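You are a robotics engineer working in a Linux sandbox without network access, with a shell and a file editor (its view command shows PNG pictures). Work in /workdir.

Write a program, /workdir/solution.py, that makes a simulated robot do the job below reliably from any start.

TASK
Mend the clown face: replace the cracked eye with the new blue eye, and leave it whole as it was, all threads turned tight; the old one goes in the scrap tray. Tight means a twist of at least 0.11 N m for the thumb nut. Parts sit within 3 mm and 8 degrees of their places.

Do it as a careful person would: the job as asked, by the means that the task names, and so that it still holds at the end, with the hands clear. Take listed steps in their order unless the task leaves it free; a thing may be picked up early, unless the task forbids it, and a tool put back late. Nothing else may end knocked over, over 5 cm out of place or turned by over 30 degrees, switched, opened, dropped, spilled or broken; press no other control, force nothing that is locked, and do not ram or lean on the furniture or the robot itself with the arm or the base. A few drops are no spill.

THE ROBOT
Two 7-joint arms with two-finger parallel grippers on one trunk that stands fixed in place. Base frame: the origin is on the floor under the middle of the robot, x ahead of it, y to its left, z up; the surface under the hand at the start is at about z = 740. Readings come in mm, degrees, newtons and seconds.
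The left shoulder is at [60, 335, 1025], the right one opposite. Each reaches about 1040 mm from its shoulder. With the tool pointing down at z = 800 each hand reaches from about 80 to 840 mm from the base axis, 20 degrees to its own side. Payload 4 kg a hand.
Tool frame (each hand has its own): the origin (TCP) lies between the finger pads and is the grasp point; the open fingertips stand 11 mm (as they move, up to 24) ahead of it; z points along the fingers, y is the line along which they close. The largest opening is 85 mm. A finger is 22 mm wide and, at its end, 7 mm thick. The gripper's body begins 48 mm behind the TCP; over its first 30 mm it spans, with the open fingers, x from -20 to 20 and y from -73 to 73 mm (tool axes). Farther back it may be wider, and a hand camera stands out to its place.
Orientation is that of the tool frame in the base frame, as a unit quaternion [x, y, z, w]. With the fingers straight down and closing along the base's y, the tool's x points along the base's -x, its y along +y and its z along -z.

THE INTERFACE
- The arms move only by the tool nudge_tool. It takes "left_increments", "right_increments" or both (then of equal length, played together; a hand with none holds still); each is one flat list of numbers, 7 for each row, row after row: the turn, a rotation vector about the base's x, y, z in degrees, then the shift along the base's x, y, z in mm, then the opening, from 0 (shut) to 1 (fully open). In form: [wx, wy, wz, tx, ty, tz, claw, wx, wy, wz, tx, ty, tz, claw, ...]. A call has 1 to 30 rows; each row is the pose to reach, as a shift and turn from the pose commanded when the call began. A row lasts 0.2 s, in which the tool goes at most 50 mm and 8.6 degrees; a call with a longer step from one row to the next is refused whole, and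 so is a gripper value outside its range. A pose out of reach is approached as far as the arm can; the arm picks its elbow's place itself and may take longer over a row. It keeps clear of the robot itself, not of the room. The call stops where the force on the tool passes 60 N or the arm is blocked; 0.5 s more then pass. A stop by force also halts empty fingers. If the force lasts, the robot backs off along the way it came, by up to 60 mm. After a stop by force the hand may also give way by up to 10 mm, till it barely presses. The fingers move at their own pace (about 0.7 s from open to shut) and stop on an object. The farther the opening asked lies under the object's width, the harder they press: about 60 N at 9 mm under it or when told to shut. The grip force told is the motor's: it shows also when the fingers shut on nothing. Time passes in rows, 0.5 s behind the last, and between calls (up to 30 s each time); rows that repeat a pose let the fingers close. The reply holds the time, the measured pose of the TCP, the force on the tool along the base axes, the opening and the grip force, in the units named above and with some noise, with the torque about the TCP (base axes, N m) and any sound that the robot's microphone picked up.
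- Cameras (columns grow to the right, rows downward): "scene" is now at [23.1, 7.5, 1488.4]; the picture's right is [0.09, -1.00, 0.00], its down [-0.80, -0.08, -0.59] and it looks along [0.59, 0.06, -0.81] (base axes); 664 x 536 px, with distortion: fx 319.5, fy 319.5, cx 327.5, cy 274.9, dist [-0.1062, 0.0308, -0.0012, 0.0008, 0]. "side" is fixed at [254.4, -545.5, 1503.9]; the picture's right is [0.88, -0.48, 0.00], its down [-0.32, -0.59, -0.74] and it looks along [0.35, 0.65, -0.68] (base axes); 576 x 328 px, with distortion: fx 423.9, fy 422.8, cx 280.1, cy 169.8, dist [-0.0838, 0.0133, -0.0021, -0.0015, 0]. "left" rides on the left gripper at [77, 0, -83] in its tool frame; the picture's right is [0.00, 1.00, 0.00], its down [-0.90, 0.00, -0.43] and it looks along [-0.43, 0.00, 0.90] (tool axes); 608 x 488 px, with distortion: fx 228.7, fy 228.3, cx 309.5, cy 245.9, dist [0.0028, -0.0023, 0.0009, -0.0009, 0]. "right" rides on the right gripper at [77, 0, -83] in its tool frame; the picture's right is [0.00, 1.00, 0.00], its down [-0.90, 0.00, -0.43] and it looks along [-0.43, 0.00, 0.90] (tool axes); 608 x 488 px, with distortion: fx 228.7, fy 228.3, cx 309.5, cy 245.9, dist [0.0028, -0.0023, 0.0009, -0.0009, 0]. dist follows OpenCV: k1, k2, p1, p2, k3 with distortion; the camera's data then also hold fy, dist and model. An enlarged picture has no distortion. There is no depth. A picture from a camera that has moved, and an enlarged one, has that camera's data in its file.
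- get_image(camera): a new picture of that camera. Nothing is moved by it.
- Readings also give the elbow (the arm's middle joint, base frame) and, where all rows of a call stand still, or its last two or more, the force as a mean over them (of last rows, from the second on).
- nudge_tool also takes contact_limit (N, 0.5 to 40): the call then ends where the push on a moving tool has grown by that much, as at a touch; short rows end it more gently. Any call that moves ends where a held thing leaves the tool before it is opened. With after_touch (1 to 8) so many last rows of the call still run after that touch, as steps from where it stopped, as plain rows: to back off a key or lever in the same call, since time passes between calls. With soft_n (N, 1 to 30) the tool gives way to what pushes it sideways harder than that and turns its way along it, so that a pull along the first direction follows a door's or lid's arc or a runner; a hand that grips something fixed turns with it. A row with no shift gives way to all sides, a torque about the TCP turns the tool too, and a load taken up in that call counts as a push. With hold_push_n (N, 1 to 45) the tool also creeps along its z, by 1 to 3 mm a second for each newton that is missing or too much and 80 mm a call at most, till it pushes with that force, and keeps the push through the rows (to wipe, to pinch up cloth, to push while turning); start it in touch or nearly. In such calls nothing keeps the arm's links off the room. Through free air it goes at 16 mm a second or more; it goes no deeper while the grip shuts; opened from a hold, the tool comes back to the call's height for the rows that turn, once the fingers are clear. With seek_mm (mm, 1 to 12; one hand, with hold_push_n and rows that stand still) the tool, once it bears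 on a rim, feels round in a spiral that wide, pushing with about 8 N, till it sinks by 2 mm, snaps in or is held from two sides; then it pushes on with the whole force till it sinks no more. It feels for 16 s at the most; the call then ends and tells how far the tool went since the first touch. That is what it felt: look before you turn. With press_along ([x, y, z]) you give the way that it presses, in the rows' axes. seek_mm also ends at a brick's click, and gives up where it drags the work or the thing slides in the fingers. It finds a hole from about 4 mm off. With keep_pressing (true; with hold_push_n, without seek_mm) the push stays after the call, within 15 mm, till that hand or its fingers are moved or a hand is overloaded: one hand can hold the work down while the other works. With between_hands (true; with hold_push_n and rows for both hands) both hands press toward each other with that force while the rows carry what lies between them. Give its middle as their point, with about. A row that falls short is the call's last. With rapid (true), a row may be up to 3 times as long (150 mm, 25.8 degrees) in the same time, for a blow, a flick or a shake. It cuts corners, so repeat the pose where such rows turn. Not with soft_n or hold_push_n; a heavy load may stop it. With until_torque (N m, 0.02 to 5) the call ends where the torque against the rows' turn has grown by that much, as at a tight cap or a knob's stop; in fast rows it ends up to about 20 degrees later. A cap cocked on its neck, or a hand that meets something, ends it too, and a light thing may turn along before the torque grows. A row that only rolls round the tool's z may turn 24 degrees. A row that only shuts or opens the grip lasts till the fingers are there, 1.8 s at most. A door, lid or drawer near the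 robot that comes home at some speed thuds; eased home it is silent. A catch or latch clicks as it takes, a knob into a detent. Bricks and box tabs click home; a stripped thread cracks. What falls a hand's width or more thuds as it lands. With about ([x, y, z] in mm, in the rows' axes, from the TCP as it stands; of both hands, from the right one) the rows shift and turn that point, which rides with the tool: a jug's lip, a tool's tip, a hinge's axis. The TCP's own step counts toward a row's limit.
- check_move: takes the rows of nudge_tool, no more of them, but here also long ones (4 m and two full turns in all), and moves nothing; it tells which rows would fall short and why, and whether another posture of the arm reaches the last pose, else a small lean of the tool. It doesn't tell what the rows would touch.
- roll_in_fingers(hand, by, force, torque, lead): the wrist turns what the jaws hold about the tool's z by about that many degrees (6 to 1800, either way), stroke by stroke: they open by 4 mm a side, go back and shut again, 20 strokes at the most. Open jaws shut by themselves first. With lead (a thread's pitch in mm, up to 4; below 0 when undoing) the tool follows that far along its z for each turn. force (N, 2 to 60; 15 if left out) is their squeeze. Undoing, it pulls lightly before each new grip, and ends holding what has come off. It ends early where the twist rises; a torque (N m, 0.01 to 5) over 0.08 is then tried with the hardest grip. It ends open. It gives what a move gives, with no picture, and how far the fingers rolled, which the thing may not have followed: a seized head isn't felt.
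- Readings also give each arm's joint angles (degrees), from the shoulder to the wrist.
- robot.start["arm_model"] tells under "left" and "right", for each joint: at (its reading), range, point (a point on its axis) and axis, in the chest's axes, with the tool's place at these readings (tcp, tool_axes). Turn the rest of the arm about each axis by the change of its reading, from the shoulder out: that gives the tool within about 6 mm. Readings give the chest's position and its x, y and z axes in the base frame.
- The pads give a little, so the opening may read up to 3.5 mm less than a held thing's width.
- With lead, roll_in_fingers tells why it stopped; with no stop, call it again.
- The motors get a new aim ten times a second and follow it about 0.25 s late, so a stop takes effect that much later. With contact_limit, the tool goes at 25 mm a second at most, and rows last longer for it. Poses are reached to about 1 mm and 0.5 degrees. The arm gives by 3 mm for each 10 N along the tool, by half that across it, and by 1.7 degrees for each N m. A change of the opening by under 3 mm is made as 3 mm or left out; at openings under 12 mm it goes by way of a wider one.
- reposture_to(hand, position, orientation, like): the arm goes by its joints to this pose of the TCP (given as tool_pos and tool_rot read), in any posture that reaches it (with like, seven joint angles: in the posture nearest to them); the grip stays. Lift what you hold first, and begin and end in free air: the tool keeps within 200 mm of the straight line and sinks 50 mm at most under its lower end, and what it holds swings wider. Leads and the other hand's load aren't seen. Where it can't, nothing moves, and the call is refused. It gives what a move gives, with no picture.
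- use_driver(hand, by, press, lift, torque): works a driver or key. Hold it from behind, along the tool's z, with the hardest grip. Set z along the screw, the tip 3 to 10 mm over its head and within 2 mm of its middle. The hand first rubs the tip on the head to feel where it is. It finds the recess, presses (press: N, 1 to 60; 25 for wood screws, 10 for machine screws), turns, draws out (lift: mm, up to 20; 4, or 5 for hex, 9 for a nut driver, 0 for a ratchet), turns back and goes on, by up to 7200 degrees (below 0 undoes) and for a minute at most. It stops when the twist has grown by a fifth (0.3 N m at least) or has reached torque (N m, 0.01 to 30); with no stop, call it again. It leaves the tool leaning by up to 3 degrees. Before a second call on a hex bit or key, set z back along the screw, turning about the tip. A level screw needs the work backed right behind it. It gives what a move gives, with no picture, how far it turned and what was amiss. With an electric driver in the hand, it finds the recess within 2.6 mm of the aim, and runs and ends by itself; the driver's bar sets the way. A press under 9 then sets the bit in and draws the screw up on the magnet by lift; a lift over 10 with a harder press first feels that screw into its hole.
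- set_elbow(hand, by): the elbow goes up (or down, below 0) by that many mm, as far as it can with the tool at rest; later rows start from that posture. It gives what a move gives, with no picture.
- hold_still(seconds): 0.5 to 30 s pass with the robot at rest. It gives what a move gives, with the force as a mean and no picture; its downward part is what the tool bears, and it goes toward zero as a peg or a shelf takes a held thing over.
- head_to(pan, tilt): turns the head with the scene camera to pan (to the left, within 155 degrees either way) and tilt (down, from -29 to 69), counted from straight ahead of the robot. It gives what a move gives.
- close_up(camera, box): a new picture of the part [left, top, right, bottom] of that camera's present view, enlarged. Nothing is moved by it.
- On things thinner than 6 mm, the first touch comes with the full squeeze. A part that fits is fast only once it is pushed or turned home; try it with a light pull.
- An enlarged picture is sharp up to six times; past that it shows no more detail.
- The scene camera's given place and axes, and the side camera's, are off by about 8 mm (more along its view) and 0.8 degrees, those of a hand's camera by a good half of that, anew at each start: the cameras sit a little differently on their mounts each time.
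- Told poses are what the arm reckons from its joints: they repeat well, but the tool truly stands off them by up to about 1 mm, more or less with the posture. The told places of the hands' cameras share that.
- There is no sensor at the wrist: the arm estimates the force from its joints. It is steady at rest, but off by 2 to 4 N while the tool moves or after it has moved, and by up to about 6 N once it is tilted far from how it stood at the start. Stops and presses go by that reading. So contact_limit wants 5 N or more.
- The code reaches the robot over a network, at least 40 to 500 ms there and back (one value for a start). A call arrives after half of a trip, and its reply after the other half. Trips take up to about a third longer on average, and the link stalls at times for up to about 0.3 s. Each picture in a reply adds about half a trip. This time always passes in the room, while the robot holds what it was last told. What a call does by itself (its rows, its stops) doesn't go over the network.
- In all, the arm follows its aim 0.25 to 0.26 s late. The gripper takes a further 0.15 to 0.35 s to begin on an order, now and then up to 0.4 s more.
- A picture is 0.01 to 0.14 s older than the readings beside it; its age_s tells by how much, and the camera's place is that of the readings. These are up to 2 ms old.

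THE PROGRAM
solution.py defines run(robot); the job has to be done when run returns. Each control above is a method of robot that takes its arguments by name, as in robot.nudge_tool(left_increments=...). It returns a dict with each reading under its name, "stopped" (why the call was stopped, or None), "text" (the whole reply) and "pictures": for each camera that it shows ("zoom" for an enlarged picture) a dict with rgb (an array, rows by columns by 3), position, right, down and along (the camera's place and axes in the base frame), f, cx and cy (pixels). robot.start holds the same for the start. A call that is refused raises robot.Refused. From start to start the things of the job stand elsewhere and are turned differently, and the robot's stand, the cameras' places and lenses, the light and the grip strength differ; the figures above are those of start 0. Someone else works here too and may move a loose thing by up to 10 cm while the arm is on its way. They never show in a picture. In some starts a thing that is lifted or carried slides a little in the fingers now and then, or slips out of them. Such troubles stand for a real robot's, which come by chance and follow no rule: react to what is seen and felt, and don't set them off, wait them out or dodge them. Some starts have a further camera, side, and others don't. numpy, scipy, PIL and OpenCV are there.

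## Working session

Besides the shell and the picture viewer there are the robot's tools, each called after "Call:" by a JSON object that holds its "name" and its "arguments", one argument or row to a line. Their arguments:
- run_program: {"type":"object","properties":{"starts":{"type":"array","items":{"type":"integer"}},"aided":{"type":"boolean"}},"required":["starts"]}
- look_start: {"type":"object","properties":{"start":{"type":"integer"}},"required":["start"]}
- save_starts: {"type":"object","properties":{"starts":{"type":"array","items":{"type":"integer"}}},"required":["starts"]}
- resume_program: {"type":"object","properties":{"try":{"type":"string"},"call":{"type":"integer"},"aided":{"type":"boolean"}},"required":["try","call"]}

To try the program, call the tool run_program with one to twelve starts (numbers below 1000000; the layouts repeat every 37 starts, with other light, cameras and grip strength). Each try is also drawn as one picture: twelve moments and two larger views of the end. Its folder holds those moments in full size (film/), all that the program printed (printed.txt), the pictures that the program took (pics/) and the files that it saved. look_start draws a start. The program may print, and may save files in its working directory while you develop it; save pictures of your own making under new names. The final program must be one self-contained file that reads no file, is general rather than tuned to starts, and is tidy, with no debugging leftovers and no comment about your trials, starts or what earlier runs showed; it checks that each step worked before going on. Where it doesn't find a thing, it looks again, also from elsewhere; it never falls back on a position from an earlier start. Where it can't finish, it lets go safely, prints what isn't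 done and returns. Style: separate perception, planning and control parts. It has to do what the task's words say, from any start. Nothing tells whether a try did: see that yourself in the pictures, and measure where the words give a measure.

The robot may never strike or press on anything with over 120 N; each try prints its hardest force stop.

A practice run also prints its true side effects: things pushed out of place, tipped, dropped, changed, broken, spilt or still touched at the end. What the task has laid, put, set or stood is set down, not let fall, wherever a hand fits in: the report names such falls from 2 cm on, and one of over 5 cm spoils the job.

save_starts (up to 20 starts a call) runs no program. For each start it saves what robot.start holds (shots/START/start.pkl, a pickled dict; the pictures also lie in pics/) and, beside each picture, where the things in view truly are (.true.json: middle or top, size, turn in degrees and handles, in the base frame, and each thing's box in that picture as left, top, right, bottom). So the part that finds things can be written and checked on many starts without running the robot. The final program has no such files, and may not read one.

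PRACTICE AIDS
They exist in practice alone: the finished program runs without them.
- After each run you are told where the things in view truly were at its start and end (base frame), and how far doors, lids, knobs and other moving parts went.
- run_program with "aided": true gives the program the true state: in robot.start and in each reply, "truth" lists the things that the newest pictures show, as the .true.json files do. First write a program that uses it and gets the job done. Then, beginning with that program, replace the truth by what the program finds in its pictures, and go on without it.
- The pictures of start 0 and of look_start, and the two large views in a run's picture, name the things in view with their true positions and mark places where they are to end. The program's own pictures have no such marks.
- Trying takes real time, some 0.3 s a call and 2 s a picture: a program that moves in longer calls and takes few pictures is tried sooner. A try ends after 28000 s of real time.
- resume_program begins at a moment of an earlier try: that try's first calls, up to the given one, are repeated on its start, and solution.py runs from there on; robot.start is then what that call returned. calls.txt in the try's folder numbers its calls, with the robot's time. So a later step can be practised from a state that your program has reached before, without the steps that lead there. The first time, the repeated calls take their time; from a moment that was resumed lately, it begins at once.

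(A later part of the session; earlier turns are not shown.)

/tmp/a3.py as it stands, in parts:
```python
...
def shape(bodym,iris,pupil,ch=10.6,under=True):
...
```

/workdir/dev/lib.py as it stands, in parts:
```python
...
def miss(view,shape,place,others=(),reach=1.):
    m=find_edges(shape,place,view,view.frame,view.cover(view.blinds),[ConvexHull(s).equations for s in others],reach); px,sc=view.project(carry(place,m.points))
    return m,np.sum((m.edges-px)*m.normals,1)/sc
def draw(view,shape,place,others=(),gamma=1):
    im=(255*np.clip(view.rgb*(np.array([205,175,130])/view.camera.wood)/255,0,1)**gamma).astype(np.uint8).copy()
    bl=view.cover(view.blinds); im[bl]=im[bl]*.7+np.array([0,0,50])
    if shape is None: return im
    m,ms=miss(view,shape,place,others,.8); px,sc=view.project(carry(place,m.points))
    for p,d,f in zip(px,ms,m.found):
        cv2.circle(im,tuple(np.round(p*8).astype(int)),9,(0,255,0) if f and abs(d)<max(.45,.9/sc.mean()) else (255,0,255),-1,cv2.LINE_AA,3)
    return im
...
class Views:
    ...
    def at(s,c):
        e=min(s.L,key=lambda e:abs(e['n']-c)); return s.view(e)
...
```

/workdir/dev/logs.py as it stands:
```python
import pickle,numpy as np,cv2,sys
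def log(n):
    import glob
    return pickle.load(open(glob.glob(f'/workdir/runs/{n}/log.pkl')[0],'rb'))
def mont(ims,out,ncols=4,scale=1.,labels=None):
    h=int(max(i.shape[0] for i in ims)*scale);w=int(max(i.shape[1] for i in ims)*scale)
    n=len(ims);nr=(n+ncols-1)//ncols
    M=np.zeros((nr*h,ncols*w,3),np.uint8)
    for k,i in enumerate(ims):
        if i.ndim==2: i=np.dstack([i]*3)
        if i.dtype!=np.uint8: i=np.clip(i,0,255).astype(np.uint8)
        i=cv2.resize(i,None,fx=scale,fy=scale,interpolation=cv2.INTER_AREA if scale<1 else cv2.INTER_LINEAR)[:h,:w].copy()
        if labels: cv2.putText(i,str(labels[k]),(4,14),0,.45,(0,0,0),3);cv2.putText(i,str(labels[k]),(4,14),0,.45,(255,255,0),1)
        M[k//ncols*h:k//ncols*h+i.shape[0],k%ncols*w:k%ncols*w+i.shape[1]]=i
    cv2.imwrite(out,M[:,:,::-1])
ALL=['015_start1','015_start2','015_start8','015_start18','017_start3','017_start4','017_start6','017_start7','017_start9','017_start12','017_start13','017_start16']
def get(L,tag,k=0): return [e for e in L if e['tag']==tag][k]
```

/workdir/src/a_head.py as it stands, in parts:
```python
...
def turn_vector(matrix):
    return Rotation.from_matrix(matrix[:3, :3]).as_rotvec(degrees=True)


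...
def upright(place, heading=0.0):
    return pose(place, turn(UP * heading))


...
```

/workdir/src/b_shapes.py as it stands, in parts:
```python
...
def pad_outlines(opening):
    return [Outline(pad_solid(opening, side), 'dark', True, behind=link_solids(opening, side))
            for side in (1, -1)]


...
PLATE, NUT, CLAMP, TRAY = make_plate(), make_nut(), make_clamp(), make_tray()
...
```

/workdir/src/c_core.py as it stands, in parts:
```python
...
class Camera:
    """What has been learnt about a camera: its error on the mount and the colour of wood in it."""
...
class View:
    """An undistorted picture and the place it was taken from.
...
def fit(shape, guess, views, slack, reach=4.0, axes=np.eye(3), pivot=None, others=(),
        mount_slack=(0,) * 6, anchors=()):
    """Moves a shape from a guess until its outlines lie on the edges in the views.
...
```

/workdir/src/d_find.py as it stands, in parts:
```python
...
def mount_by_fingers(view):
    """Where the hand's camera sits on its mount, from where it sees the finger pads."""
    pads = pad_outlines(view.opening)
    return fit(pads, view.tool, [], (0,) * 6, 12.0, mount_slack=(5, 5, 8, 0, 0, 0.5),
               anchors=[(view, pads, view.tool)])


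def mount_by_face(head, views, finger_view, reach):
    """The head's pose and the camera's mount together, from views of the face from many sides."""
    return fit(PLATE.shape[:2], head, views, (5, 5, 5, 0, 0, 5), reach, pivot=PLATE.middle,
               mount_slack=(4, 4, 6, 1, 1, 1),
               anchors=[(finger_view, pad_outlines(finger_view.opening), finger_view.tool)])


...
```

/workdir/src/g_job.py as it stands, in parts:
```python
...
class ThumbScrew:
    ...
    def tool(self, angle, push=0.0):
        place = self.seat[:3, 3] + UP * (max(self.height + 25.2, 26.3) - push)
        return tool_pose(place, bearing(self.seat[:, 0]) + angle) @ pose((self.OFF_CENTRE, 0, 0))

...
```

Call:
{"name": "run_program", "arguments": {
  "starts": [91,187,235,149,192,198,162,161,230,151,115,119],
  "aided": true
}}

```text
start 91: the program ran to its end; ended at 627 s after 363 calls; force stops 0; side effects: none; picture: runs/046_start91/film.png
truly, at the start (base frame, mm): blue eye middle [664.0, 3.0, 804.0], turned -90.0 degrees; blue eye middle [592.0, 114.0, 757.0], turned 88.0 degrees; face plate middle [655.0, -15.0, 818.0], turned -90.0 degrees; mend scrap top [654.0, -191.0, 744.0], turned -65.0 degrees; pinned hair strip middle [535.0, 304.0, 756.0], turned 0.0 degrees; pinned hair strip middle [591.0, 304.0, 756.0], turned 0.0 degrees; pinned hair strip middle [647.0, 304.0, 756.0], turned 0.0 degrees; pinned hair strip middle [703.0, 304.0, 756.0], turned 0.0 degrees; scrap tray middle [654.0, -191.0, 751.0], turned -65.0 degrees
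truly, at the end (base frame, mm): blue eye middle [664.0, 3.0, 804.0], turned -90.0 degrees; blue eye middle [664.0, -33.0, 804.0], turned 38.0 degrees; face plate middle [655.0, -15.0, 818.0], turned -91.0 degrees; cracked eye middle [656.0, -190.0, 761.0], turned -35.0 degrees; mend scrap top [654.0, -191.0, 744.0], turned -65.0 degrees; doll eye box middle [535.0, 720.0, 748.0], turned -6.0 degrees
The clown face is mended, and the cracked eye is in the scrap tray.

start 187: the program ran to its end; ended at 681 s after 336 calls; force stops 0; side effects: none; picture: runs/046_start187/film.png
truly, at the start (base frame, mm): blue eye middle [664.0, -47.0, 804.0], turned -90.0 degrees; blue eye middle [743.0, 31.0, 757.0], turned -15.0 degrees; face plate middle [655.0, -65.0, 818.0], turned -90.0 degrees; cracked eye middle [664.0, -83.0, 804.0], turned -90.0 degrees; mend scrap top [682.0, -218.0, 744.0], turned 5.0 degrees; scrap tray middle [682.0, -218.0, 751.0], turned 5.0 degrees; pinned hair strip middle [535.0, 254.0, 756.0], turned 0.0 degrees; pinned hair strip middle [591.0, 254.0, 756.0], turned 0.0 degrees; pinned hair strip middle [647.0, 254.0, 756.0], turned 0.0 degrees; pinned hair strip middle [703.0, 254.0, 756.0], turned 0.0 degrees; purple doll t-shirt middle [683.0, -552.0, 761.0], its own corners (two of the hem, then the upper outer ends) [[622.0, -631.0, 742.0], [672.0, -616.0, 762.0], [777.0, -631.0, 743.0], [646.0, -459.0, 741.0]], the middle of its top edge [770.0, -581.0, 748.0], 26% lying open
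truly, at the end (base frame, mm): blue eye middle [664.0, -47.0, 804.0], turned -90.0 degrees; blue eye middle [664.0, -83.0, 804.0], turned -95.0 degrees; face plate middle [655.0, -65.0, 818.0], turned -89.0 degrees; cracked eye middle [681.0, -217.0, 761.0], turned -35.0 degrees; mend scrap top [682.0, -218.0, 744.0], turned 5.0 degrees; doll eye box middle [535.0, 670.0, 748.0], turned -6.0 degrees
The clown face is mended, and the cracked eye is in the scrap tray.

start 235: the program ran to its end; ended at 575 s after 326 calls; force stops 0; side effects: none; picture: runs/046_start235/film.png
truly, at the start (base frame, mm): blue eye middle [668.0, -14.0, 757.0], turned -150.0 degrees; face plate middle [655.0, -115.0, 818.0], turned -90.0 degrees; cracked eye middle [664.0, -133.0, 804.0], turned -90.0 degrees; mend scrap top [467.0, -76.0, 744.0], turned 50.0 degrees; pinned hair strip middle [535.0, 204.0, 756.0], turned 0.0 degrees; pinned hair strip middle [591.0, 204.0, 756.0], turned 0.0 degrees; scrap tray middle [467.0, -76.0, 751.0], turned 50.0 degrees; pinned hair strip middle [647.0, 204.0, 756.0], turned 0.0 degrees; pinned hair strip middle [703.0, 204.0, 756.0], turned 0.0 degrees; pinned hair strip middle [759.0, 204.0, 756.0], turned 0.0 degrees
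truly, at the end (base frame, mm): blue eye middle [664.0, -133.0, 804.0], turned 161.0 degrees; face plate middle [655.0, -115.0, 818.0], turned -89.0 degrees; cracked eye middle [466.0, -75.0, 761.0], turned -40.0 degrees; mend scrap top [467.0, -76.0, 744.0], turned 50.0 degrees; doll eye box middle [535.0, 620.0, 748.0], turned -6.0 degrees
The clown face is mended, and the cracked eye is in the scrap tray.

start 149: the program ran to its end; ended at 660 s after 329 calls; force stops 0; side effects: none; picture: runs/046_start149/film.png
truly, at the start (base frame, mm): blue eye middle [697.0, -62.0, 757.0], turned -16.0 degrees; face plate middle [655.0, 85.0, 818.0], turned -90.0 degrees; cracked eye middle [664.0, 67.0, 804.0], turned -90.0 degrees; mend scrap top [656.0, 232.0, 744.0], turned 53.0 degrees; pinned hair strip middle [535.0, 404.0, 756.0], turned 0.0 degrees; pinned hair strip middle [591.0, 404.0, 756.0], turned 0.0 degrees; pinned hair strip middle [647.0, 404.0, 756.0], turned 0.0 degrees; scrap tray middle [656.0, 232.0, 751.0], turned 53.0 degrees; pinned hair strip middle [703.0, 404.0, 756.0], turned 0.0 degrees
truly, at the end (base frame, mm): blue eye middle [664.0, 103.0, 804.0], turned -90.0 degrees; blue eye middle [664.0, 67.0, 804.0], turned 54.0 degrees; face plate middle [655.0, 85.0, 818.0], turned -90.0 degrees; cracked eye middle [656.0, 232.0, 761.0], turned -146.0 degrees; mend scrap top [656.0, 232.0, 744.0], turned 53.0 degrees; pinned hair strip middle [535.0, 404.0, 756.0], turned 0.0 degrees; pinned hair strip middle [591.0, 404.0, 756.0], turned 0.0 degrees; pinned hair strip middle [647.0, 404.0, 756.0], turned 0.0 degrees
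The clown face is mended, and the cracked eye is in the scrap tray.

start 192: the program ran to its end; ended at 876 s after 452 calls; force stops 0; side effects: none; picture: runs/046_start192/film.png
truly, at the start (base frame, mm): blue eye middle [664.0, 53.0, 804.0], turned -90.0 degrees; blue eye middle [495.0, 137.0, 757.0], turned -37.0 degrees; face plate middle [655.0, 35.0, 818.0], turned -90.0 degrees; mend scrap top [713.0, -84.0, 744.0], turned 7.0 degrees; pinned hair strip middle [535.0, 354.0, 756.0], turned 0.0 degrees; pinned hair strip middle [591.0, 354.0, 756.0], turned 0.0 degrees; pinned hair strip middle [647.0, 354.0, 756.0], turned 0.0 degrees; scrap tray middle [713.0, -84.0, 751.0], turned 7.0 degrees
truly, at the end (base frame, mm): blue eye middle [664.0, 53.0, 804.0], turned -90.0 degrees; blue eye middle [664.0, 17.0, 804.0], turned 28.0 degrees; face plate middle [655.0, 35.0, 818.0], turned -90.0 degrees; cracked eye middle [714.0, -84.0, 761.0], turned -149.0 degrees; mend scrap top [714.0, -84.0, 744.0], turned 7.0 degrees; pinned hair strip middle [535.0, 354.0, 756.0], turned 0.0 degrees; pinned hair strip middle [591.0, 354.0, 756.0], turned 0.0 degrees; pinned hair strip middle [647.0, 354.0, 756.0], turned 0.0 degrees
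The clown face is mended, and the cracked eye is in the scrap tray.

start 198: the program ran to its end; ended at 728 s after 350 calls; force stops 0; side effects: none; picture: runs/046_start198/film.png
truly, at the start (base frame, mm): blue eye middle [664.0, -97.0, 804.0], turned -90.0 degrees; blue eye middle [668.0, -14.0, 757.0], turned -150.0 degrees; face plate middle [655.0, -115.0, 818.0], turned -90.0 degrees; cracked eye middle [664.0, -133.0, 804.0], turned -90.0 degrees; mend scrap top [467.0, -76.0, 744.0], turned 50.0 degrees; pinned hair strip middle [535.0, 204.0, 756.0], turned 0.0 degrees; pinned hair strip middle [591.0, 204.0, 756.0], turned 0.0 degrees; scrap tray middle [467.0, -76.0, 751.0], turned 50.0 degrees; pinned hair strip middle [647.0, 204.0, 756.0], turned 0.0 degrees; pinned hair strip middle [703.0, 204.0, 756.0], turned 0.0 degrees; pinned hair strip middle [759.0, 204.0, 756.0], turned 0.0 degrees
truly, at the end (base frame, mm): blue eye middle [664.0, -97.0, 804.0], turned -90.0 degrees; blue eye middle [664.0, -133.0, 804.0], turned 160.0 degrees; face plate middle [655.0, -115.0, 818.0], turned -89.0 degrees; cracked eye middle [466.0, -75.0, 761.0], turned -40.0 degrees; mend scrap top [467.0, -76.0, 744.0], turned 50.0 degrees; doll eye box middle [535.0, 620.0, 748.0], turned -6.0 degrees
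The clown face is mended, and the cracked eye is in the scrap tray.

start 162: the program ran to its end; ended at 655 s after 340 calls; force stops 0; side effects: none; picture: runs/046_start162/film.png
truly, at the start (base frame, mm): blue eye middle [614.0, 103.0, 804.0], turned -90.0 degrees; blue eye middle [606.0, -18.0, 757.0], turned -109.0 degrees; face plate middle [605.0, 85.0, 818.0], turned -90.0 degrees; cracked eye middle [614.0, 67.0, 804.0], turned -90.0 degrees; mend scrap top [579.0, 246.0, 744.0], turned 142.0 degrees; pinned hair strip middle [485.0, 404.0, 756.0], turned 0.0 degrees; pinned hair strip middle [541.0, 404.0, 756.0], turned 0.0 degrees; pinned hair strip middle [597.0, 404.0, 756.0], turned 0.0 degrees; pinned hair strip middle [653.0, 404.0, 756.0], turned 0.0 degrees; scrap tray middle [579.0, 246.0, 751.0], turned 142.0 degrees; pinned hair strip middle [709.0, 404.0, 756.0], turned 0.0 degrees; pinned hair strip middle [765.0, 404.0, 756.0], turned 0.0 degrees; purple doll t-shirt middle [633.0, -402.0, 761.0], its own corners (two of the hem, then the upper outer ends) [[572.0, -481.0, 742.0], [622.0, -466.0, 762.0], [727.0, -481.0, 743.0], [596.0, -309.0, 741.0]], the middle of its top edge [720.0, -431.0, 748.0], 26% lying open
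truly, at the end (base frame, mm): blue eye middle [614.0, 103.0, 804.0], turned -90.0 degrees; blue eye middle [614.0, 67.0, 804.0], turned -149.0 degrees; face plate middle [605.0, 85.0, 818.0], turned -89.0 degrees; cracked eye middle [578.0, 245.0, 761.0], turned -48.0 degrees; mend scrap top [579.0, 246.0, 744.0], turned 142.0 degrees; pinned hair strip middle [485.0, 404.0, 756.0], turned 0.0 degrees; pinned hair strip middle [541.0, 404.0, 756.0], turned 0.0 degrees; pinned hair strip middle [597.0, 404.0, 756.0], turned 0.0 degrees; scrap tray middle [579.0, 246.0, 751.0], turned 142.0 degrees; pinned hair strip middle [653.0, 404.0, 756.0], turned 0.0 degrees
The clown face is mended, and the cracked eye is in the scrap tray.

start 161: the program ran to its end; ended at 723 s after 355 calls; force stops 0; side effects: none; picture: runs/046_start161/film.png
truly, at the start (base frame, mm): blue eye middle [664.0, -97.0, 804.0], turned -90.0 degrees; blue eye middle [668.0, -14.0, 757.0], turned -150.0 degrees; face plate middle [655.0, -115.0, 818.0], turned -90.0 degrees; cracked eye middle [664.0, -133.0, 804.0], turned -90.0 degrees; mend scrap top [467.0, -76.0, 744.0], turned 50.0 degrees; pinned hair strip middle [535.0, 204.0, 756.0], turned 0.0 degrees; pinned hair strip middle [591.0, 204.0, 756.0], turned 0.0 degrees; pinned hair strip middle [647.0, 204.0, 756.0], turned 0.0 degrees; scrap tray middle [467.0, -76.0, 751.0], turned 50.0 degrees; pinned hair strip middle [703.0, 204.0, 756.0], turned 0.0 degrees; pinned hair strip middle [759.0, 204.0, 756.0], turned 0.0 degrees
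truly, at the end (base frame, mm): blue eye middle [664.0, -96.0, 804.0], turned -90.0 degrees; blue eye middle [665.0, -133.0, 804.0], turned 160.0 degrees; face plate middle [655.0, -115.0, 818.0], turned -91.0 degrees; cracked eye middle [465.0, -75.0, 761.0], turned -41.0 degrees; mend scrap top [467.0, -76.0, 744.0], turned 50.0 degrees; doll eye box middle [535.0, 620.0, 748.0], turned -6.0 degrees
The clown face is mended, and the cracked eye is in the scrap tray.

start 230: the program ran to its end; ended at 608 s after 346 calls; force stops 0; side effects: none; picture: runs/046_start230/film.png
truly, at the start (base frame, mm): blue eye middle [664.0, 3.0, 804.0], turned -90.0 degrees; blue eye middle [763.0, -31.0, 757.0], turned -134.0 degrees; face plate middle [655.0, -15.0, 818.0], turned -90.0 degrees; mend scrap top [666.0, 123.0, 744.0], turned -51.0 degrees; pinned hair strip middle [535.0, 304.0, 756.0], turned 0.0 degrees; pinned hair strip middle [591.0, 304.0, 756.0], turned 0.0 degrees; pinned hair strip middle [647.0, 304.0, 756.0], turned 0.0 degrees; pinned hair strip middle [703.0, 304.0, 756.0], turned 0.0 degrees; scrap tray middle [666.0, 123.0, 751.0], turned -51.0 degrees; pinned hair strip middle [759.0, 304.0, 756.0], turned 0.0 degrees; purple doll t-shirt middle [683.0, -502.0, 761.0], its own corners (two of the hem, then the upper outer ends) [[622.0, -581.0, 742.0], [672.0, -566.0, 762.0], [777.0, -581.0, 743.0], [646.0, -409.0, 741.0]], the middle of its top edge [770.0, -531.0, 748.0], 26% lying open
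truly, at the end (base frame, mm): blue eye middle [664.0, 3.0, 804.0], turned -90.0 degrees; blue eye middle [664.0, -33.0, 804.0], turned 166.0 degrees; face plate middle [655.0, -15.0, 818.0], turned -91.0 degrees; cracked eye middle [664.0, 124.0, 761.0], turned -31.0 degrees; mend scrap top [666.0, 123.0, 744.0], turned -51.0 degrees; doll eye box middle [535.0, 720.0, 748.0], turned -6.0 degrees
The clown face is mended, and the cracked eye is in the scrap tray.

start 151: the program ran to its end; ended at 670 s after 340 calls; force stops 0; side effects: none; picture: runs/046_start151/film.png
truly, at the start (base frame, mm): blue eye middle [664.0, 3.0, 804.0], turned -90.0 degrees; blue eye middle [529.0, 108.0, 757.0], turned -92.0 degrees; face plate middle [655.0, -15.0, 818.0], turned -90.0 degrees; cracked eye middle [664.0, -33.0, 804.0], turned -90.0 degrees; mend scrap top [504.0, -57.0, 744.0], turned 33.0 degrees; pinned hair strip middle [535.0, 304.0, 756.0], turned 0.0 degrees; scrap tray middle [504.0, -57.0, 751.0], turned 33.0 degrees; pinned hair strip middle [591.0, 304.0, 756.0], turned 0.0 degrees; pinned hair strip middle [647.0, 304.0, 756.0], turned 0.0 degrees; pinned hair strip middle [703.0, 304.0, 756.0], turned 0.0 degrees
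truly, at the end (base frame, mm): blue eye middle [664.0, 3.0, 804.0], turned -90.0 degrees; blue eye middle [664.0, -33.0, 804.0], turned -142.0 degrees; face plate middle [655.0, -15.0, 818.0], turned -91.0 degrees; cracked eye middle [503.0, -57.0, 761.0], turned -37.0 degrees; mend scrap top [504.0, -57.0, 744.0], turned 33.0 degrees; doll eye box middle [535.0, 720.0, 748.0], turned -6.0 degrees
The clown face is mended, and the cracked eye is in the scrap tray.

start 115: the program ran to its end; ended at 615 s after 322 calls; force stops 0; side effects: none; picture: runs/046_start115/film.png
truly, at the start (base frame, mm): blue eye middle [614.0, 53.0, 804.0], turned -90.0 degrees; blue eye middle [562.0, 183.0, 757.0], turned 152.0 degrees; face plate middle [605.0, 35.0, 818.0], turned -90.0 degrees; mend scrap top [528.0, -114.0, 744.0], turned -97.0 degrees; pinned hair strip middle [485.0, 354.0, 756.0], turned 0.0 degrees; pinned hair strip middle [541.0, 354.0, 756.0], turned 0.0 degrees; pinned hair strip middle [597.0, 354.0, 756.0], turned 0.0 degrees; pinned hair strip middle [653.0, 354.0, 756.0], turned 0.0 degrees; scrap tray middle [528.0, -114.0, 751.0], turned -97.0 degrees; pinned hair strip middle [709.0, 354.0, 756.0], turned 0.0 degrees; pinned hair strip middle [765.0, 354.0, 756.0], turned 0.0 degrees
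truly, at the end (base frame, mm): blue eye middle [614.0, 53.0, 804.0], turned -90.0 degrees; blue eye middle [614.0, 17.0, 804.0], turned 112.0 degrees; face plate middle [605.0, 35.0, 818.0], turned -88.0 degrees; cracked eye middle [530.0, -114.0, 761.0], turned -47.0 degrees; mend scrap top [528.0, -114.0, 744.0], turned -97.0 degrees; pinned hair strip middle [485.0, 354.0, 756.0], turned 0.0 degrees; pinned hair strip middle [541.0, 354.0, 756.0], turned 0.0 degrees; pinned hair strip middle [597.0, 354.0, 756.0], turned 0.0 degrees; pinned hair strip middle [653.0, 354.0, 756.0], turned 0.0 degrees
The clown face is mended, and the cracked eye is in the scrap tray.

start 119: the program ran to its end; ended at 462 s after 238 calls; force stops 0; side effects: none; picture: runs/046_start119/film.png
truly, at the start (base frame, mm): blue eye middle [664.0, 3.0, 804.0], turned -90.0 degrees; blue eye middle [763.0, -31.0, 757.0], turned -134.0 degrees; face plate middle [655.0, -15.0, 818.0], turned -90.0 degrees; cracked eye middle [664.0, -33.0, 804.0], turned -90.0 degrees; mend scrap top [666.0, 123.0, 744.0], turned -51.0 degrees; pinned hair strip middle [535.0, 304.0, 756.0], turned 0.0 degrees; pinned hair strip middle [591.0, 304.0, 756.0], turned 0.0 degrees; pinned hair strip middle [647.0, 304.0, 756.0], turned 0.0 degrees; scrap tray middle [666.0, 123.0, 751.0], turned -51.0 degrees
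truly, at the end (base frame, mm): blue eye middle [664.0, 3.0, 804.0], turned -90.0 degrees; blue eye middle [763.0, -31.0, 757.0], turned -134.0 degrees; eye clamp middle [652.0, -15.0, 798.0], turned -90.0 degrees; thumb nut middle [634.0, -15.0, 813.0], turned -164.0 degrees; face plate middle [654.0, -174.0, 766.0], turned -90.0 degrees; cracked eye middle [664.0, -33.0, 804.0], turned -90.0 degrees; mend scrap top [666.0, 123.0, 744.0], turned -51.0 degrees; doll eye box middle [535.0, 720.0, 748.0], turned -6.0 degrees
Gave up: the thumb nut is not on its stud. Not done: taking off the thumb nut; taking off the eye clamp; putting the cracked eye into the scrap tray; putting in the new eye; putting the eye clamp back; turning the thumb nut tight; snapping the face plate on; making sure that the cracked eye is in the tray.
```

```bash
cd /workdir; python3 dev/sm.py 046; cut -c1-170 runs/046_start119/out.txt | grep -v "touch \[" | grep -v feel_toward | sed -n '1,75p'
```

```text
## 046_start91 [ 627 c363]  The clown face is mended, and the cracke cal 0.96 snap 29.9N g29.8 | pPa-0.2 nPa-0.6 cPa-0.5 eSc0.4 eSe-0.4 cSe-0.1 nSe-0.8 pSe-0.4 | 36/0.01 -0/0.2 2/0.22 1/0.08 1/-0.02
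      83c71 slid face plate Hold(0.91 pinch[-0.1   0.16 17.21] swing2.2) err[0.6 1.1 1.1] yaw-91.0 tilt1
      [ 360 c216] !! SETBACK the part slipped out of the fingers
      593c339 slid face plate Hold(0.85 pinch[-0.06  0.19 16.62] swing-2.3) err[0.  1.1 1.8] yaw-91.0 tilt3
## 046_start115 [ 615 c322]  The clown face is mended, and the cracke cal 0.98 snap 31.2N g44.7 | pPa0.3 nPa0.1 cPa-0.3 eSc0.1 eSe-0.6 cSe-0.1 nSe-0.9 pSe-0.6 | 1/-0.28 1/0.01 3/-0.27
## 046_start119 [ 462 c238]  Gave up: the thumb nut is not on its stu cal 0.88 snap  | pPa0.3 |
      52c47 low recognise scrap tray 0.44
      82c70 slid face plate Hold(0.97 pinch[-0.06 -0.05 16.08] swing1.4) err[-2.  -0.4  6.8] yaw-89.0 tilt0
      [ 107 c89] !! SETBACK the part slipped out of the fingers
      [ 117 c97] !! SETBACK the part slipped out of the fingers
      [ 128 c105] !! SETBACK the part slipped out of the fingers
      [ 139 c113] !! SETBACK the part slipped out of the fingers
      [ 154 c121] !! SETBACK the part slipped out of the fingers
      [ 299 c160] !! SETBACK the thumb nut is not on its stud
      [ 334 c175] !! SETBACK the thumb nut is not on its stud
## 046_start149 [ 660 c329]  The clown face is mended, and the cracke cal 0.99 snap 21.5N g33.1 | pPa0.5 nPa0.1 cPa-0.2 eSc0.3 eSe-0.2 cSe0.0 nSe-1.0 pSe-0.5 | 32/-0.01 4/0.14 0/0.21 0/0.05 1/0.03
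## 046_start151 [ 670 c340]  The clown face is mended, and the cracke cal 0.97 snap 38.6N g50.9 | pPa-0.4 nPa0.3 cPa-0.1 eSc0.2 eSe-0.7 cSe-0.2 nSe-0.9 pSe-0.4 | 35/-0.14 8/0.04 1/-0.23 2/-0.29 2/-0.37
      102c71 slid face plate Hold(0.93 pinch[-0.4   0.01 17.52] swing5.0) err[0.2 0.4 0.7] yaw-89.0 tilt4
## 046_start161 [ 723 c355]  The clown face is mended, and the cracke cal 0.97 snap 34.6N g38.4 | pPa0.4 nPa0.5 cPa-0.2 eSc0.1 eSe-0.2 cSe0.3 nSe-0.9 pSe-0.6 | 0/0.15 -0/0.1 0/0.01 -0/0.0
      120c76 slid face plate Hold(0.87 pinch[ 0.39 -0.06 16.17] swing2.3) err[ 0.8 -0.3  0.6] yaw-89.0 tilt1
      348c162 slid eye clamp Hold(0.98 pinch[-0.67  0.05 15.66] swing-3.5) err[ 0.3 -0.4 -0. ] yaw-90.0 tilt4
      [ 432 c220] !! SETBACK the part slipped out of the fingers
      465c242 slid eye clamp Hold(0.83 pinch[ 0.37  0.24 16.12] swing-2.3) err[-0.4  0.6  0.3] yaw-85.0 tilt2
## 046_start162 [ 655 c340]  The clown face is mended, and the cracke cal 0.91 snap 29.4N g30.1 | pPa0.2 nPa0.3 cPa0.1 eSc0.2 eSe-0.6 cSe-0.1 nSe-0.7 pSe-0.8 | 11/-0.13 7/-0.02 0/-0.13 0/-0.16 -1/-0.04
## 046_start187 [ 681 c336]  The clown face is mended, and the cracke cal 0.97 snap 33.2N g44.5 | pPa0.8 nPa0.1 cPa-0.0 eSc0.1 eSe3.5 eSe-0.0 cSe-0.1 nSe-0.8 pSe-0.4 | 19/0.22 0/0.0 -0/0.03 -0/-0.11 2/-0.06
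      [ 394 c198] > nudge_tool the right tool went since the first touch: [-1.6, -0.7, 0.3] | stopped in row 2 (right hand): it sank and bears again, or is held from two sides 
## 046_start192 [ 876 c452]  The clown face is mended, and the cracke cal 0.99 snap 23.8N g26.2 | pPa-0.0 nPa0.7 cPa-0.2 ePa0.5 eSc3.1 eSe0.4 cSe10.8 cSe0.2 nSe-0.1 pSe-0.6 | 2/-0.23 2/-0.18 2/-0.08 4/-0.22
      110c71 slid face plate Hold(0.94 pinch[-0.09 -0.03 16.36] swing1.1) err[ 1.   0.2 -0.2] yaw-89.0 tilt0
      [ 357 c176] !! SETBACK the cracked eye cannot be put down as it is held
      412c211 slid cracked eye Hold(0.94 pinch[-0.82 -0.01 17.9 ] swing-17.7) err[ 0.8  0.3 -0.6] yaw-170.0 tilt0
      [ 442 c230] !! SETBACK the part slipped out of the fingers
      [ 455 c241] > check_move left hand would fall short: row 3, 4, 5, 6, 7, 8, 9, 10 (row 3: joint 4 at its end (1 is at the shoulder)
      [ 455 c242] > check_move left hand would fall short: row 3, 4, 5, 7, 8, 9, 10 (row 3: joint 4 at its end (1 is at the shoulder)
      [ 455 c243] > check_move left hand would fall short: row 3, 4, 5, 7, 8, 9, 10 (row 3: joint 4 at its end (1 is at the shoulder)
      [ 476 c254] !! SETBACK the part slipped out of the fingers
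      [ 526 c285] > check_move left hand would fall short: row 4, 5, 6, 7, 9 (row 4: joint 4 at its end (1 is at the shoulder)
## 046_start198 [ 728 c350]  The clown face is mended, and the cracke cal 0.97 snap 31.7N g39.3 | pPa0.2 nPa0.1 cPa-0.5 eSc-0.0 eSe-0.2 cSe0.5 nSe-0.7 pSe-0.6 | 13/-0.15 17/-0.09 1/-0.13 15/-0.15
      431c215 low refine eye clamp 0.08
      [ 431 c215] !! SETBACK the eye clamp is not where it should be
## 046_start230 [ 608 c346]  The clown face is mended, and the cracke cal 0.97 snap 27.4N g37.4 | pPa-0.1 nPa-0.2 cPa-0.0 eSc0.1 eSe-0.4 cSe-0.1 nSe-0.9 pSe-0.4 | 40/0.01 3/0.04 0/-0.08 0/0.13 1/0.14
      84c71 slid face plate Hold(0.91 pinch[ 0.59  0.02 16.29] swing1.2) err[ 1.2 -0.4  1.1] yaw-90.0 tilt0
      301c173 low refine scrap tray 0.28
      310c182 low recognise scrap tray 0.43
## 046_start235 [ 575 c326]  The clown face is mended, and the cracke cal 0.97 snap 21.7N g26.6 | pPa0.2 nPa-0.5 cPa-0.2 eSc0.4 eSe-0.4 cSe0.1 nSe-0.8 pSe-0.6 | 0/-0.04 0/0.11 0/0.21 3/-0.01
[  10 c7] approach_face [641.08  -7.41 834.6 ]
[  14 c11]  = mount_by_fingers  Fit(0.99 P[ 541.2   -7.7 1005.4] h-179.7 t179.7) [-1.28 -0.77 -9.93][0.   0.   0.32]
[  16 c14]  = recognise_face  Fit(1.00 P[655.8 -15.2 791.3] h-0.2 t0.0) 
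[  39 c37]  = mount_by_face  Fit(0.88 P[652.3 -14.9 798.5] h0.1 t0.0) [ -1.82  -1.11 -17.72][-0.04  0.15  0.28]
[  39 c37]  = mount_by_face  Fit(0.88 P[652.3 -14.9 798.6] h0.1 t0.0) [ -1.83  -1.04 -17.83][-0.04  0.15  0.28]
[  39 c37] = approach_face  (()) 
[  42 c38] search scrap tray
[  46 c41]  examine (scrap tray) [661.6  125.48 760.29]
[  52 c47]   = recognise scrap tray Fit(0.44 P[663.3 123.9 746.3] h129.2 t0.0) err[-2.7  0.9  6.3] yaw-51.0 tilt0
[  52 c47]  = examine  scrap tray 
[  52 c47] = search  scrap tray 
[  52 c47] search new eye
[  58 c50]  examine (new eye) [758.03 -31.6  764.29]
[  64 c56]   = recognise new eye Fit(0.95 P[760.2 -31.3 746.3] h0.0 t0.0) err[-2.8 -0.3  6.3] yaw-134.0 tilt0
[  64 c56]  = examine  new eye 
[  64 c56] = search  new eye 
[  64 c56] bring face plate Parking
[  64 c57]  = first_in_reach  Plan(-1.45 P[ 644.  -175.   805.3][ 0. -0.  0.]) 
[  64 c57]  take face plate P[-7.9  0.  59. ][-0. -0.  0.]
[  70 c60]   = refine face plate Fit(0.78 P[652.4 -14.9 798.6] h0.1 t0.0) err[-2.2  0.1  6.9] yaw-90.0 tilt0
[  73 c62]   = refine face plate Fit(0.73 P[652.2 -14.9 798.6] h-0.3 t0.0) err[-2.4  0.1  6.9] yaw-90.0 tilt0
[  74 c64]   = take_hold face plate Hold(0.70 pinch[-0.14 -0.06 15.92] swing0.1) err[-2.4 -0.   6.9] yaw-90.0 tilt0
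[  78 c66]     > nudge_tool heard: pop [643.9, -14.2, 895.9] F [0.0, 2.0, -0.4] Tz -0.06 o 18.9 g 32.8 yaw 0.0
[  78 c66]  put Parking
[  78 c67]   = first_in_reach  Plan(-1.42 P[ 643.9 -174.9  807.2][ 0. -0.  0.]) 
[  82 c70]   = check_hold  Hold(0.97 pinch[-0.06 -0.05 16.08] swing1.4) err[-2.  -0.4  6.8] yaw-89.0 tilt0
[  82 c71]   = first_in_reach  Plan(-1.37 P[ 644.4 -174.9  807.4][ 0. -1.  0.]) 
[  87 c74]   = lower  0.34 
[  90 c77]   = refine face plate Fit(0.84 P[ 652.2 -174.6  746.3] h-0.1 t0.0) err[-1.4 -0.6  6.6] yaw-90.0 tilt0
[  90 c77] look_inside 
[  98 c83]  = blueness  0.94 
[  98 c83]  = blueness  0.90 
[  98 c83]  = blueness  0.00 
[  98 c83]  = blueness  0.00 
[  98 c83]  = refine cracked eye Fit(0.85 P[661.3 -33.  793.6] h0.1 t0.0) err[-2.7 -0.   6.6] yaw-90.0 tilt0
[  98 c83]  = refine good eye Fit(0.96 P[661.3   3.  793.6] h0.1 t0.0) err[-2.7 -0.   6.6] yaw-90.0 tilt0
[  98 c83]  = refine thumb nut Fit(0.82 P[631.5 -15.1 808.3] h0.1 t0.0) err[-2.4 -0.1  6.5] yaw-90.0 tilt0
[  98 c83]  = refine eye clamp Fit(0.70 P[631.6 -15.  799.3] h-0.0 t0.0) err[-3.  -0.   5.8] yaw-90.0 tilt0
[  98 c83] undo 
[ 101 c86]  = measure  None h=-0.34 err[-2.4 -0.1  6.2] yaw-90.0 tilt0
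[ 107 c89]    > nudge_tool stopped in row 3 (right hand): the held thing left the tool [627.0, -13.5, 837.4] F [-0.8, 3.0, 2.0] Tz -0.11 o 8.1 g 0.0 yaw -17.2
[ 107 c89]  !! SETBACK the part slipped out of the fingers
[ 107 c89] recover 
[ 109 c91] undo 
[ 112 c94]  = measure  None h=-0.28 err[-2.4 -0.1  5.3] yaw-88.0 tilt0
[ 117 c97]    > nudge_tool stopped in row 3 (right hand): the held thing left the tool [626.5, -13.4, 837.3] F [0.7, 0.9, 0.9] Tz 0.01 o 8.1 g 0.1 yaw -17.5
[ 117 c97]  !! SETBACK the part slipped out of the fingers
[ 117 c97] recover 
[ 120 c99] undo 
[ 122 c102]  = measure  None h=-0.08 err[-2.4 -0.1  5.5] yaw-85.0 tilt0
[ 128 c105]    > nudge_tool stopped in row 2 (right hand): the held thing left the tool [627.5, -12.7, 837.4] F [-1.2, 2.0, 0.7] Tz -0.11 o 8.1 g 0.1 yaw -23.3
[ 128 c105]  !! SETBACK the part slipped out of the fingers
[ 128 c105] recover 
[ 130 c107] undo 
[ 133 c110]  = measure  None h=-0.46 err[-2.4 -0.1  5.1] yaw-80.0 tilt0
[ 139 c113]    > nudge_tool stopped in row 3 (right hand): the held thing left the tool [626.7, -14.0, 837.3] F [-1.3, 0.6, 1.0] Tz -0.04 o 8.1 g 0.2 yaw -10.6
[ 139 c113]  !! SETBACK the part slipped out of the fingers
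[ 139 c113] recover 
[ 142 c115] undo 
[ 144 c118]  = measure  None h=0.12 err[-2.4 -0.1  5.7] yaw-66.0 tilt0
[ 154 c121]    > nudge_tool stopped in row 13 (right hand): the held thing left the tool [626.6, -12.0, 837.6] F [0.0, 3.7, 0.7] Tz 0.06 o 7.5 g 0.2 yaw -27.2
[ 154 c121]  !! SETBACK the part slipped out of the fingers
[ 154 c121] recover 
[ 156 c123] undo 
[ 158 c126]  = measure  None h=-0.14 err[-2.4 -0.1  5.4] yaw24.0 tilt0
[ 174 c130]  = measure  None h=1.21 err[-2.4 -0.1  6.8] yaw-105.0 tilt0
[ 187 c133]  = measure  None h=1.66 err[-2.4 -0.1  6.2] yaw123.0 tilt0
[ 200 c136]  = measure  None h=2.82 err[-2.4 -0.1  6.4] yaw-13.0 tilt0
[ 212 c139]  = measure  None h=3.33 err[-2.4 -0.1  6.9] yaw-146.0 tilt0
[ 225 c142]  = measure  None h=3.16 err[-2.4 -0.1  5.7] yaw79.0 tilt0
[ 238 c145]  = measure  None h=3.61 err[-2.4 -0.1  5.1] yaw-57.0 tilt0
[ 250 c148]  = measure  None h=4.39 err[-2.4 -0.1  5.9] yaw168.0 tilt0
[ 262 c151]  = measure  None h=4.80 err[-2.4 -0.1  5.3] yaw34.0 tilt0
[ 274 c154]  = measure  None h=5.36 err[-2.4 -0.1  5.9] yaw-103.0 tilt0
[ 287 c157]  = measure  None h=5.33 err[-2.4 -0.1  5.9] yaw128.0 tilt0
```

```bash
cd /workdir && cat > /tmp/c1.py <<'E'
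exec(open('/workdir/dev/lib.py').read())
V=Views('046_start119'); ims=[]
w=V.at(10); fv=V.at(37); print(fv.e['n'],fv.opening,w.opening)
w.camera.mount=np.eye(4); m0=mount_by_fingers(w).mount
for v in (w,fv):
    for m in (m0,V.L[-1]['mount']):
        v.camera.mount=m; v.blinds=[]
        ims.append(draw(v,pad_outlines(v.opening),v.tool,gamma=.6))
cv2.imwrite('/tmp/m.png',np.vstack([np.hstack(ims[:2]),np.hstack(ims[2:])])[...,::-1]); print(ims[0].shape,ims[2].shape)
E
python3 /tmp/c1.py
```

```text
37 85.2 85.2
(486, 608, 3) (486, 608, 3)
```

View /tmp/m.png

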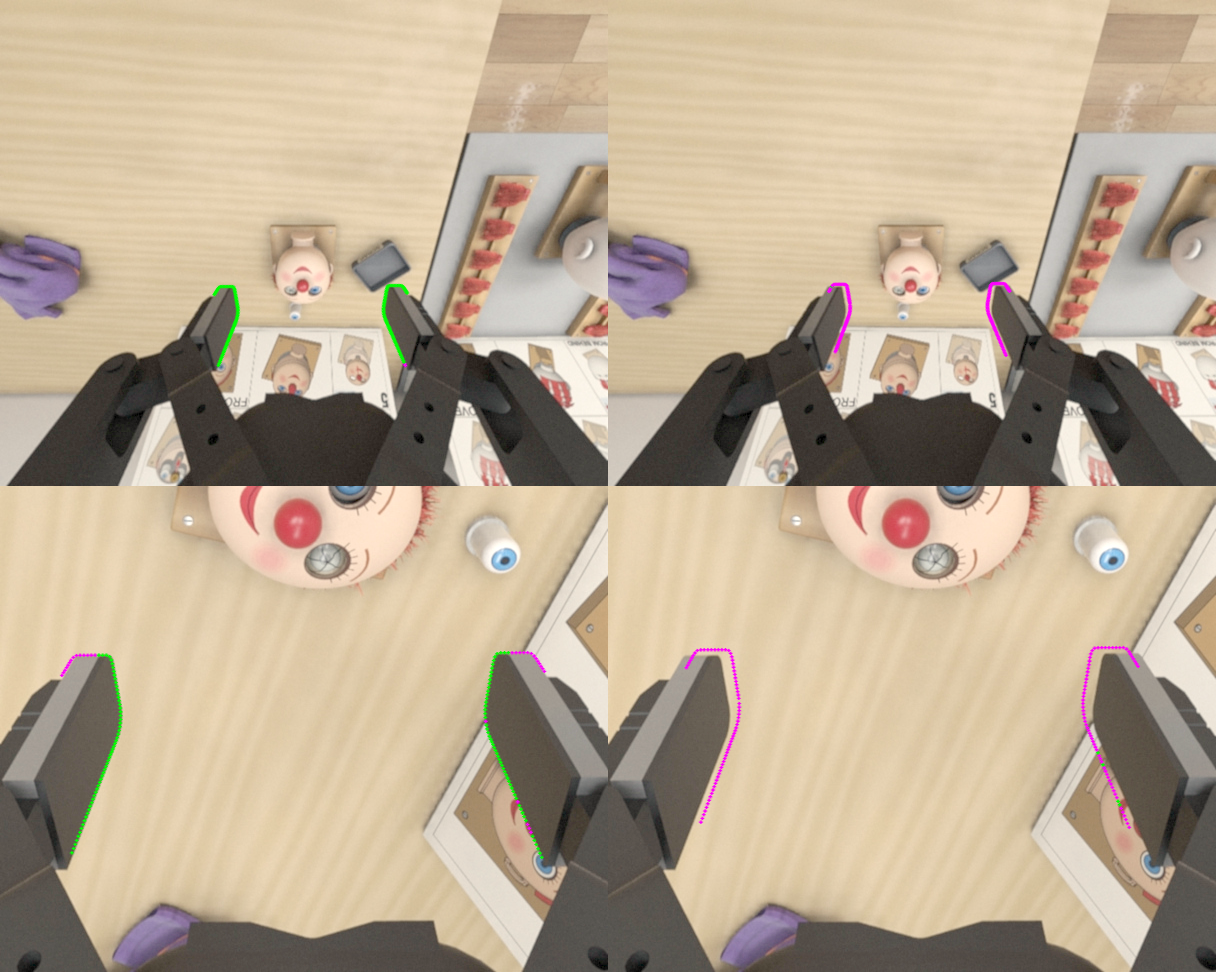

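```bash
cd /workdir && cat > /tmp/c2.py <<'E'
exec(open('/workdir/dev/lib.py').read())
V=Views('046_start119'); print([(e['n'],round(e['pic']['f'])) for e in V.L[:16]])
cam=Camera(); cam.wood=V.L[2]['wood']
def mk(e): return View(dict(e['pic'],rgb=cv2.imdecode(e['jpg'],1)),cam,e['tool'][:3,3],e['o'])
E=[e for e in V.L if e['tool'] is not None and e['n']<=37]
w=mk(E[0]); cam.mount=mount_by_fingers(w).mount; print(cam.mount[:3,3])
close=[mk(e) for e in E[:-1] if e['pic']['f']>300]; fv=mk(E[-1])
head=upright((655.8,-15.2,791.3),-.2)
for v in close: print(v.tool[:3,3], v.focal, fit(PLATE.shape[:2],head,[v],(2,2,0,0,0,2),3).place[:3,3], fit(PLATE.shape[:2],head,[v],(2,2,0,0,0,2),3).score)
for reach in (5,3,1.5):
    f=mount_by_face(head,close,fv,reach); print(reach,f.score,f.place[:3,3],f.mount[:3,3],turn_vector(f.mount))
pads=pad_outlines(fv.opening); fv.blinds=[]
for r in (5,3,1.5):
    m,ms=miss(fv,pads,fv.tool,(),r); print(r,m.found.mean(),np.round(ms[::6],1))
E
python3 /tmp/c2.py
```

```text
[(7, 620), (10, 224), (11, 992), (13, 224), (14, 964), (17, 1262), (18, 224), (21, 957), (24, 965), (27, 941), (30, 941), (33, 941), (35, 1219), (36, 224), (37, 562), (41, 224)]
[-1.27 -0.78 -9.93]
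[ 541.2    -7.69 1005.4 ] 991.8 [655.75 -15.22 791.3 ] 0.9921259842519685
[ 581.1   -77.7  1005.16] 964.4 [655.91 -15.13 791.3 ] 1.0
[647.72 -15.8  953.83] 1262.0 [656.01 -14.97 791.3 ] 0.992
[631.26 -14.8  892.3 ] 957.3 [659.22 -14.69 791.3 ] 0.9453125
[644.   -15.49 894.23] 965.4 [656.01 -12.7  791.3 ] 0.9920634920634921
[647.65 -15.16 888.22] 941.2 [655.74 -14.84 791.3 ] 0.9920634920634921
[647.7  -17.04 887.97] 941.2 [655.44 -17.03 791.3 ] 1.0
[645.49 -17.91 888.3 ] 941.2 [653.29 -18.42 791.3 ] 0.9920634920634921
[645.82 -17.66 943.64] 1219.0 [653.16 -18.35 791.3 ] 0.992
5 0.8856695379796398 [652.28 -14.94 798.46] [ -1.82  -1.12 -17.72] [-0.04  0.15  0.29]
3 0.8856695379796398 [652.28 -14.93 798.35] [ -1.81  -1.2  -17.62] [-0.05  0.15  0.28]
1.5 0.7710280373831776 [652.44 -14.88 792.46] [ -1.62  -3.75 -11.95] [-0.07  0.12  0.3 ]
5 0.9797297297297297 [-0.1  0.5 -0.  -0.   0.1  0.1  0.   0.1  0.1 -0.  -0.3 -5.  -4.5  0.3  0.2  0.2  0.3  0.3  0.3  0.3 -4.8 -6.1 -0.1  0.3  0.3]
3 0.8581081081081081 [-0.1  0.5 -0.  -0.   0.1  0.1  0.   0.1  0.1 -0.  -0.3 -1.9 -0.2  0.3  0.2  0.2  0.3  0.3  0.3  0.3 -3.1 -2.8 -0.1  0.3  0.3]
1.5 0.831081081081081 [-0.1  0.5 -0.  -0.   0.1  0.1  0.   0.1  0.1 -0.  -0.3 -1.9 -0.2  0.3  0.2  0.2  0.3  0.3  0.3  0.3 -1.8 -1.1 -0.1  0.3  0.3]
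```

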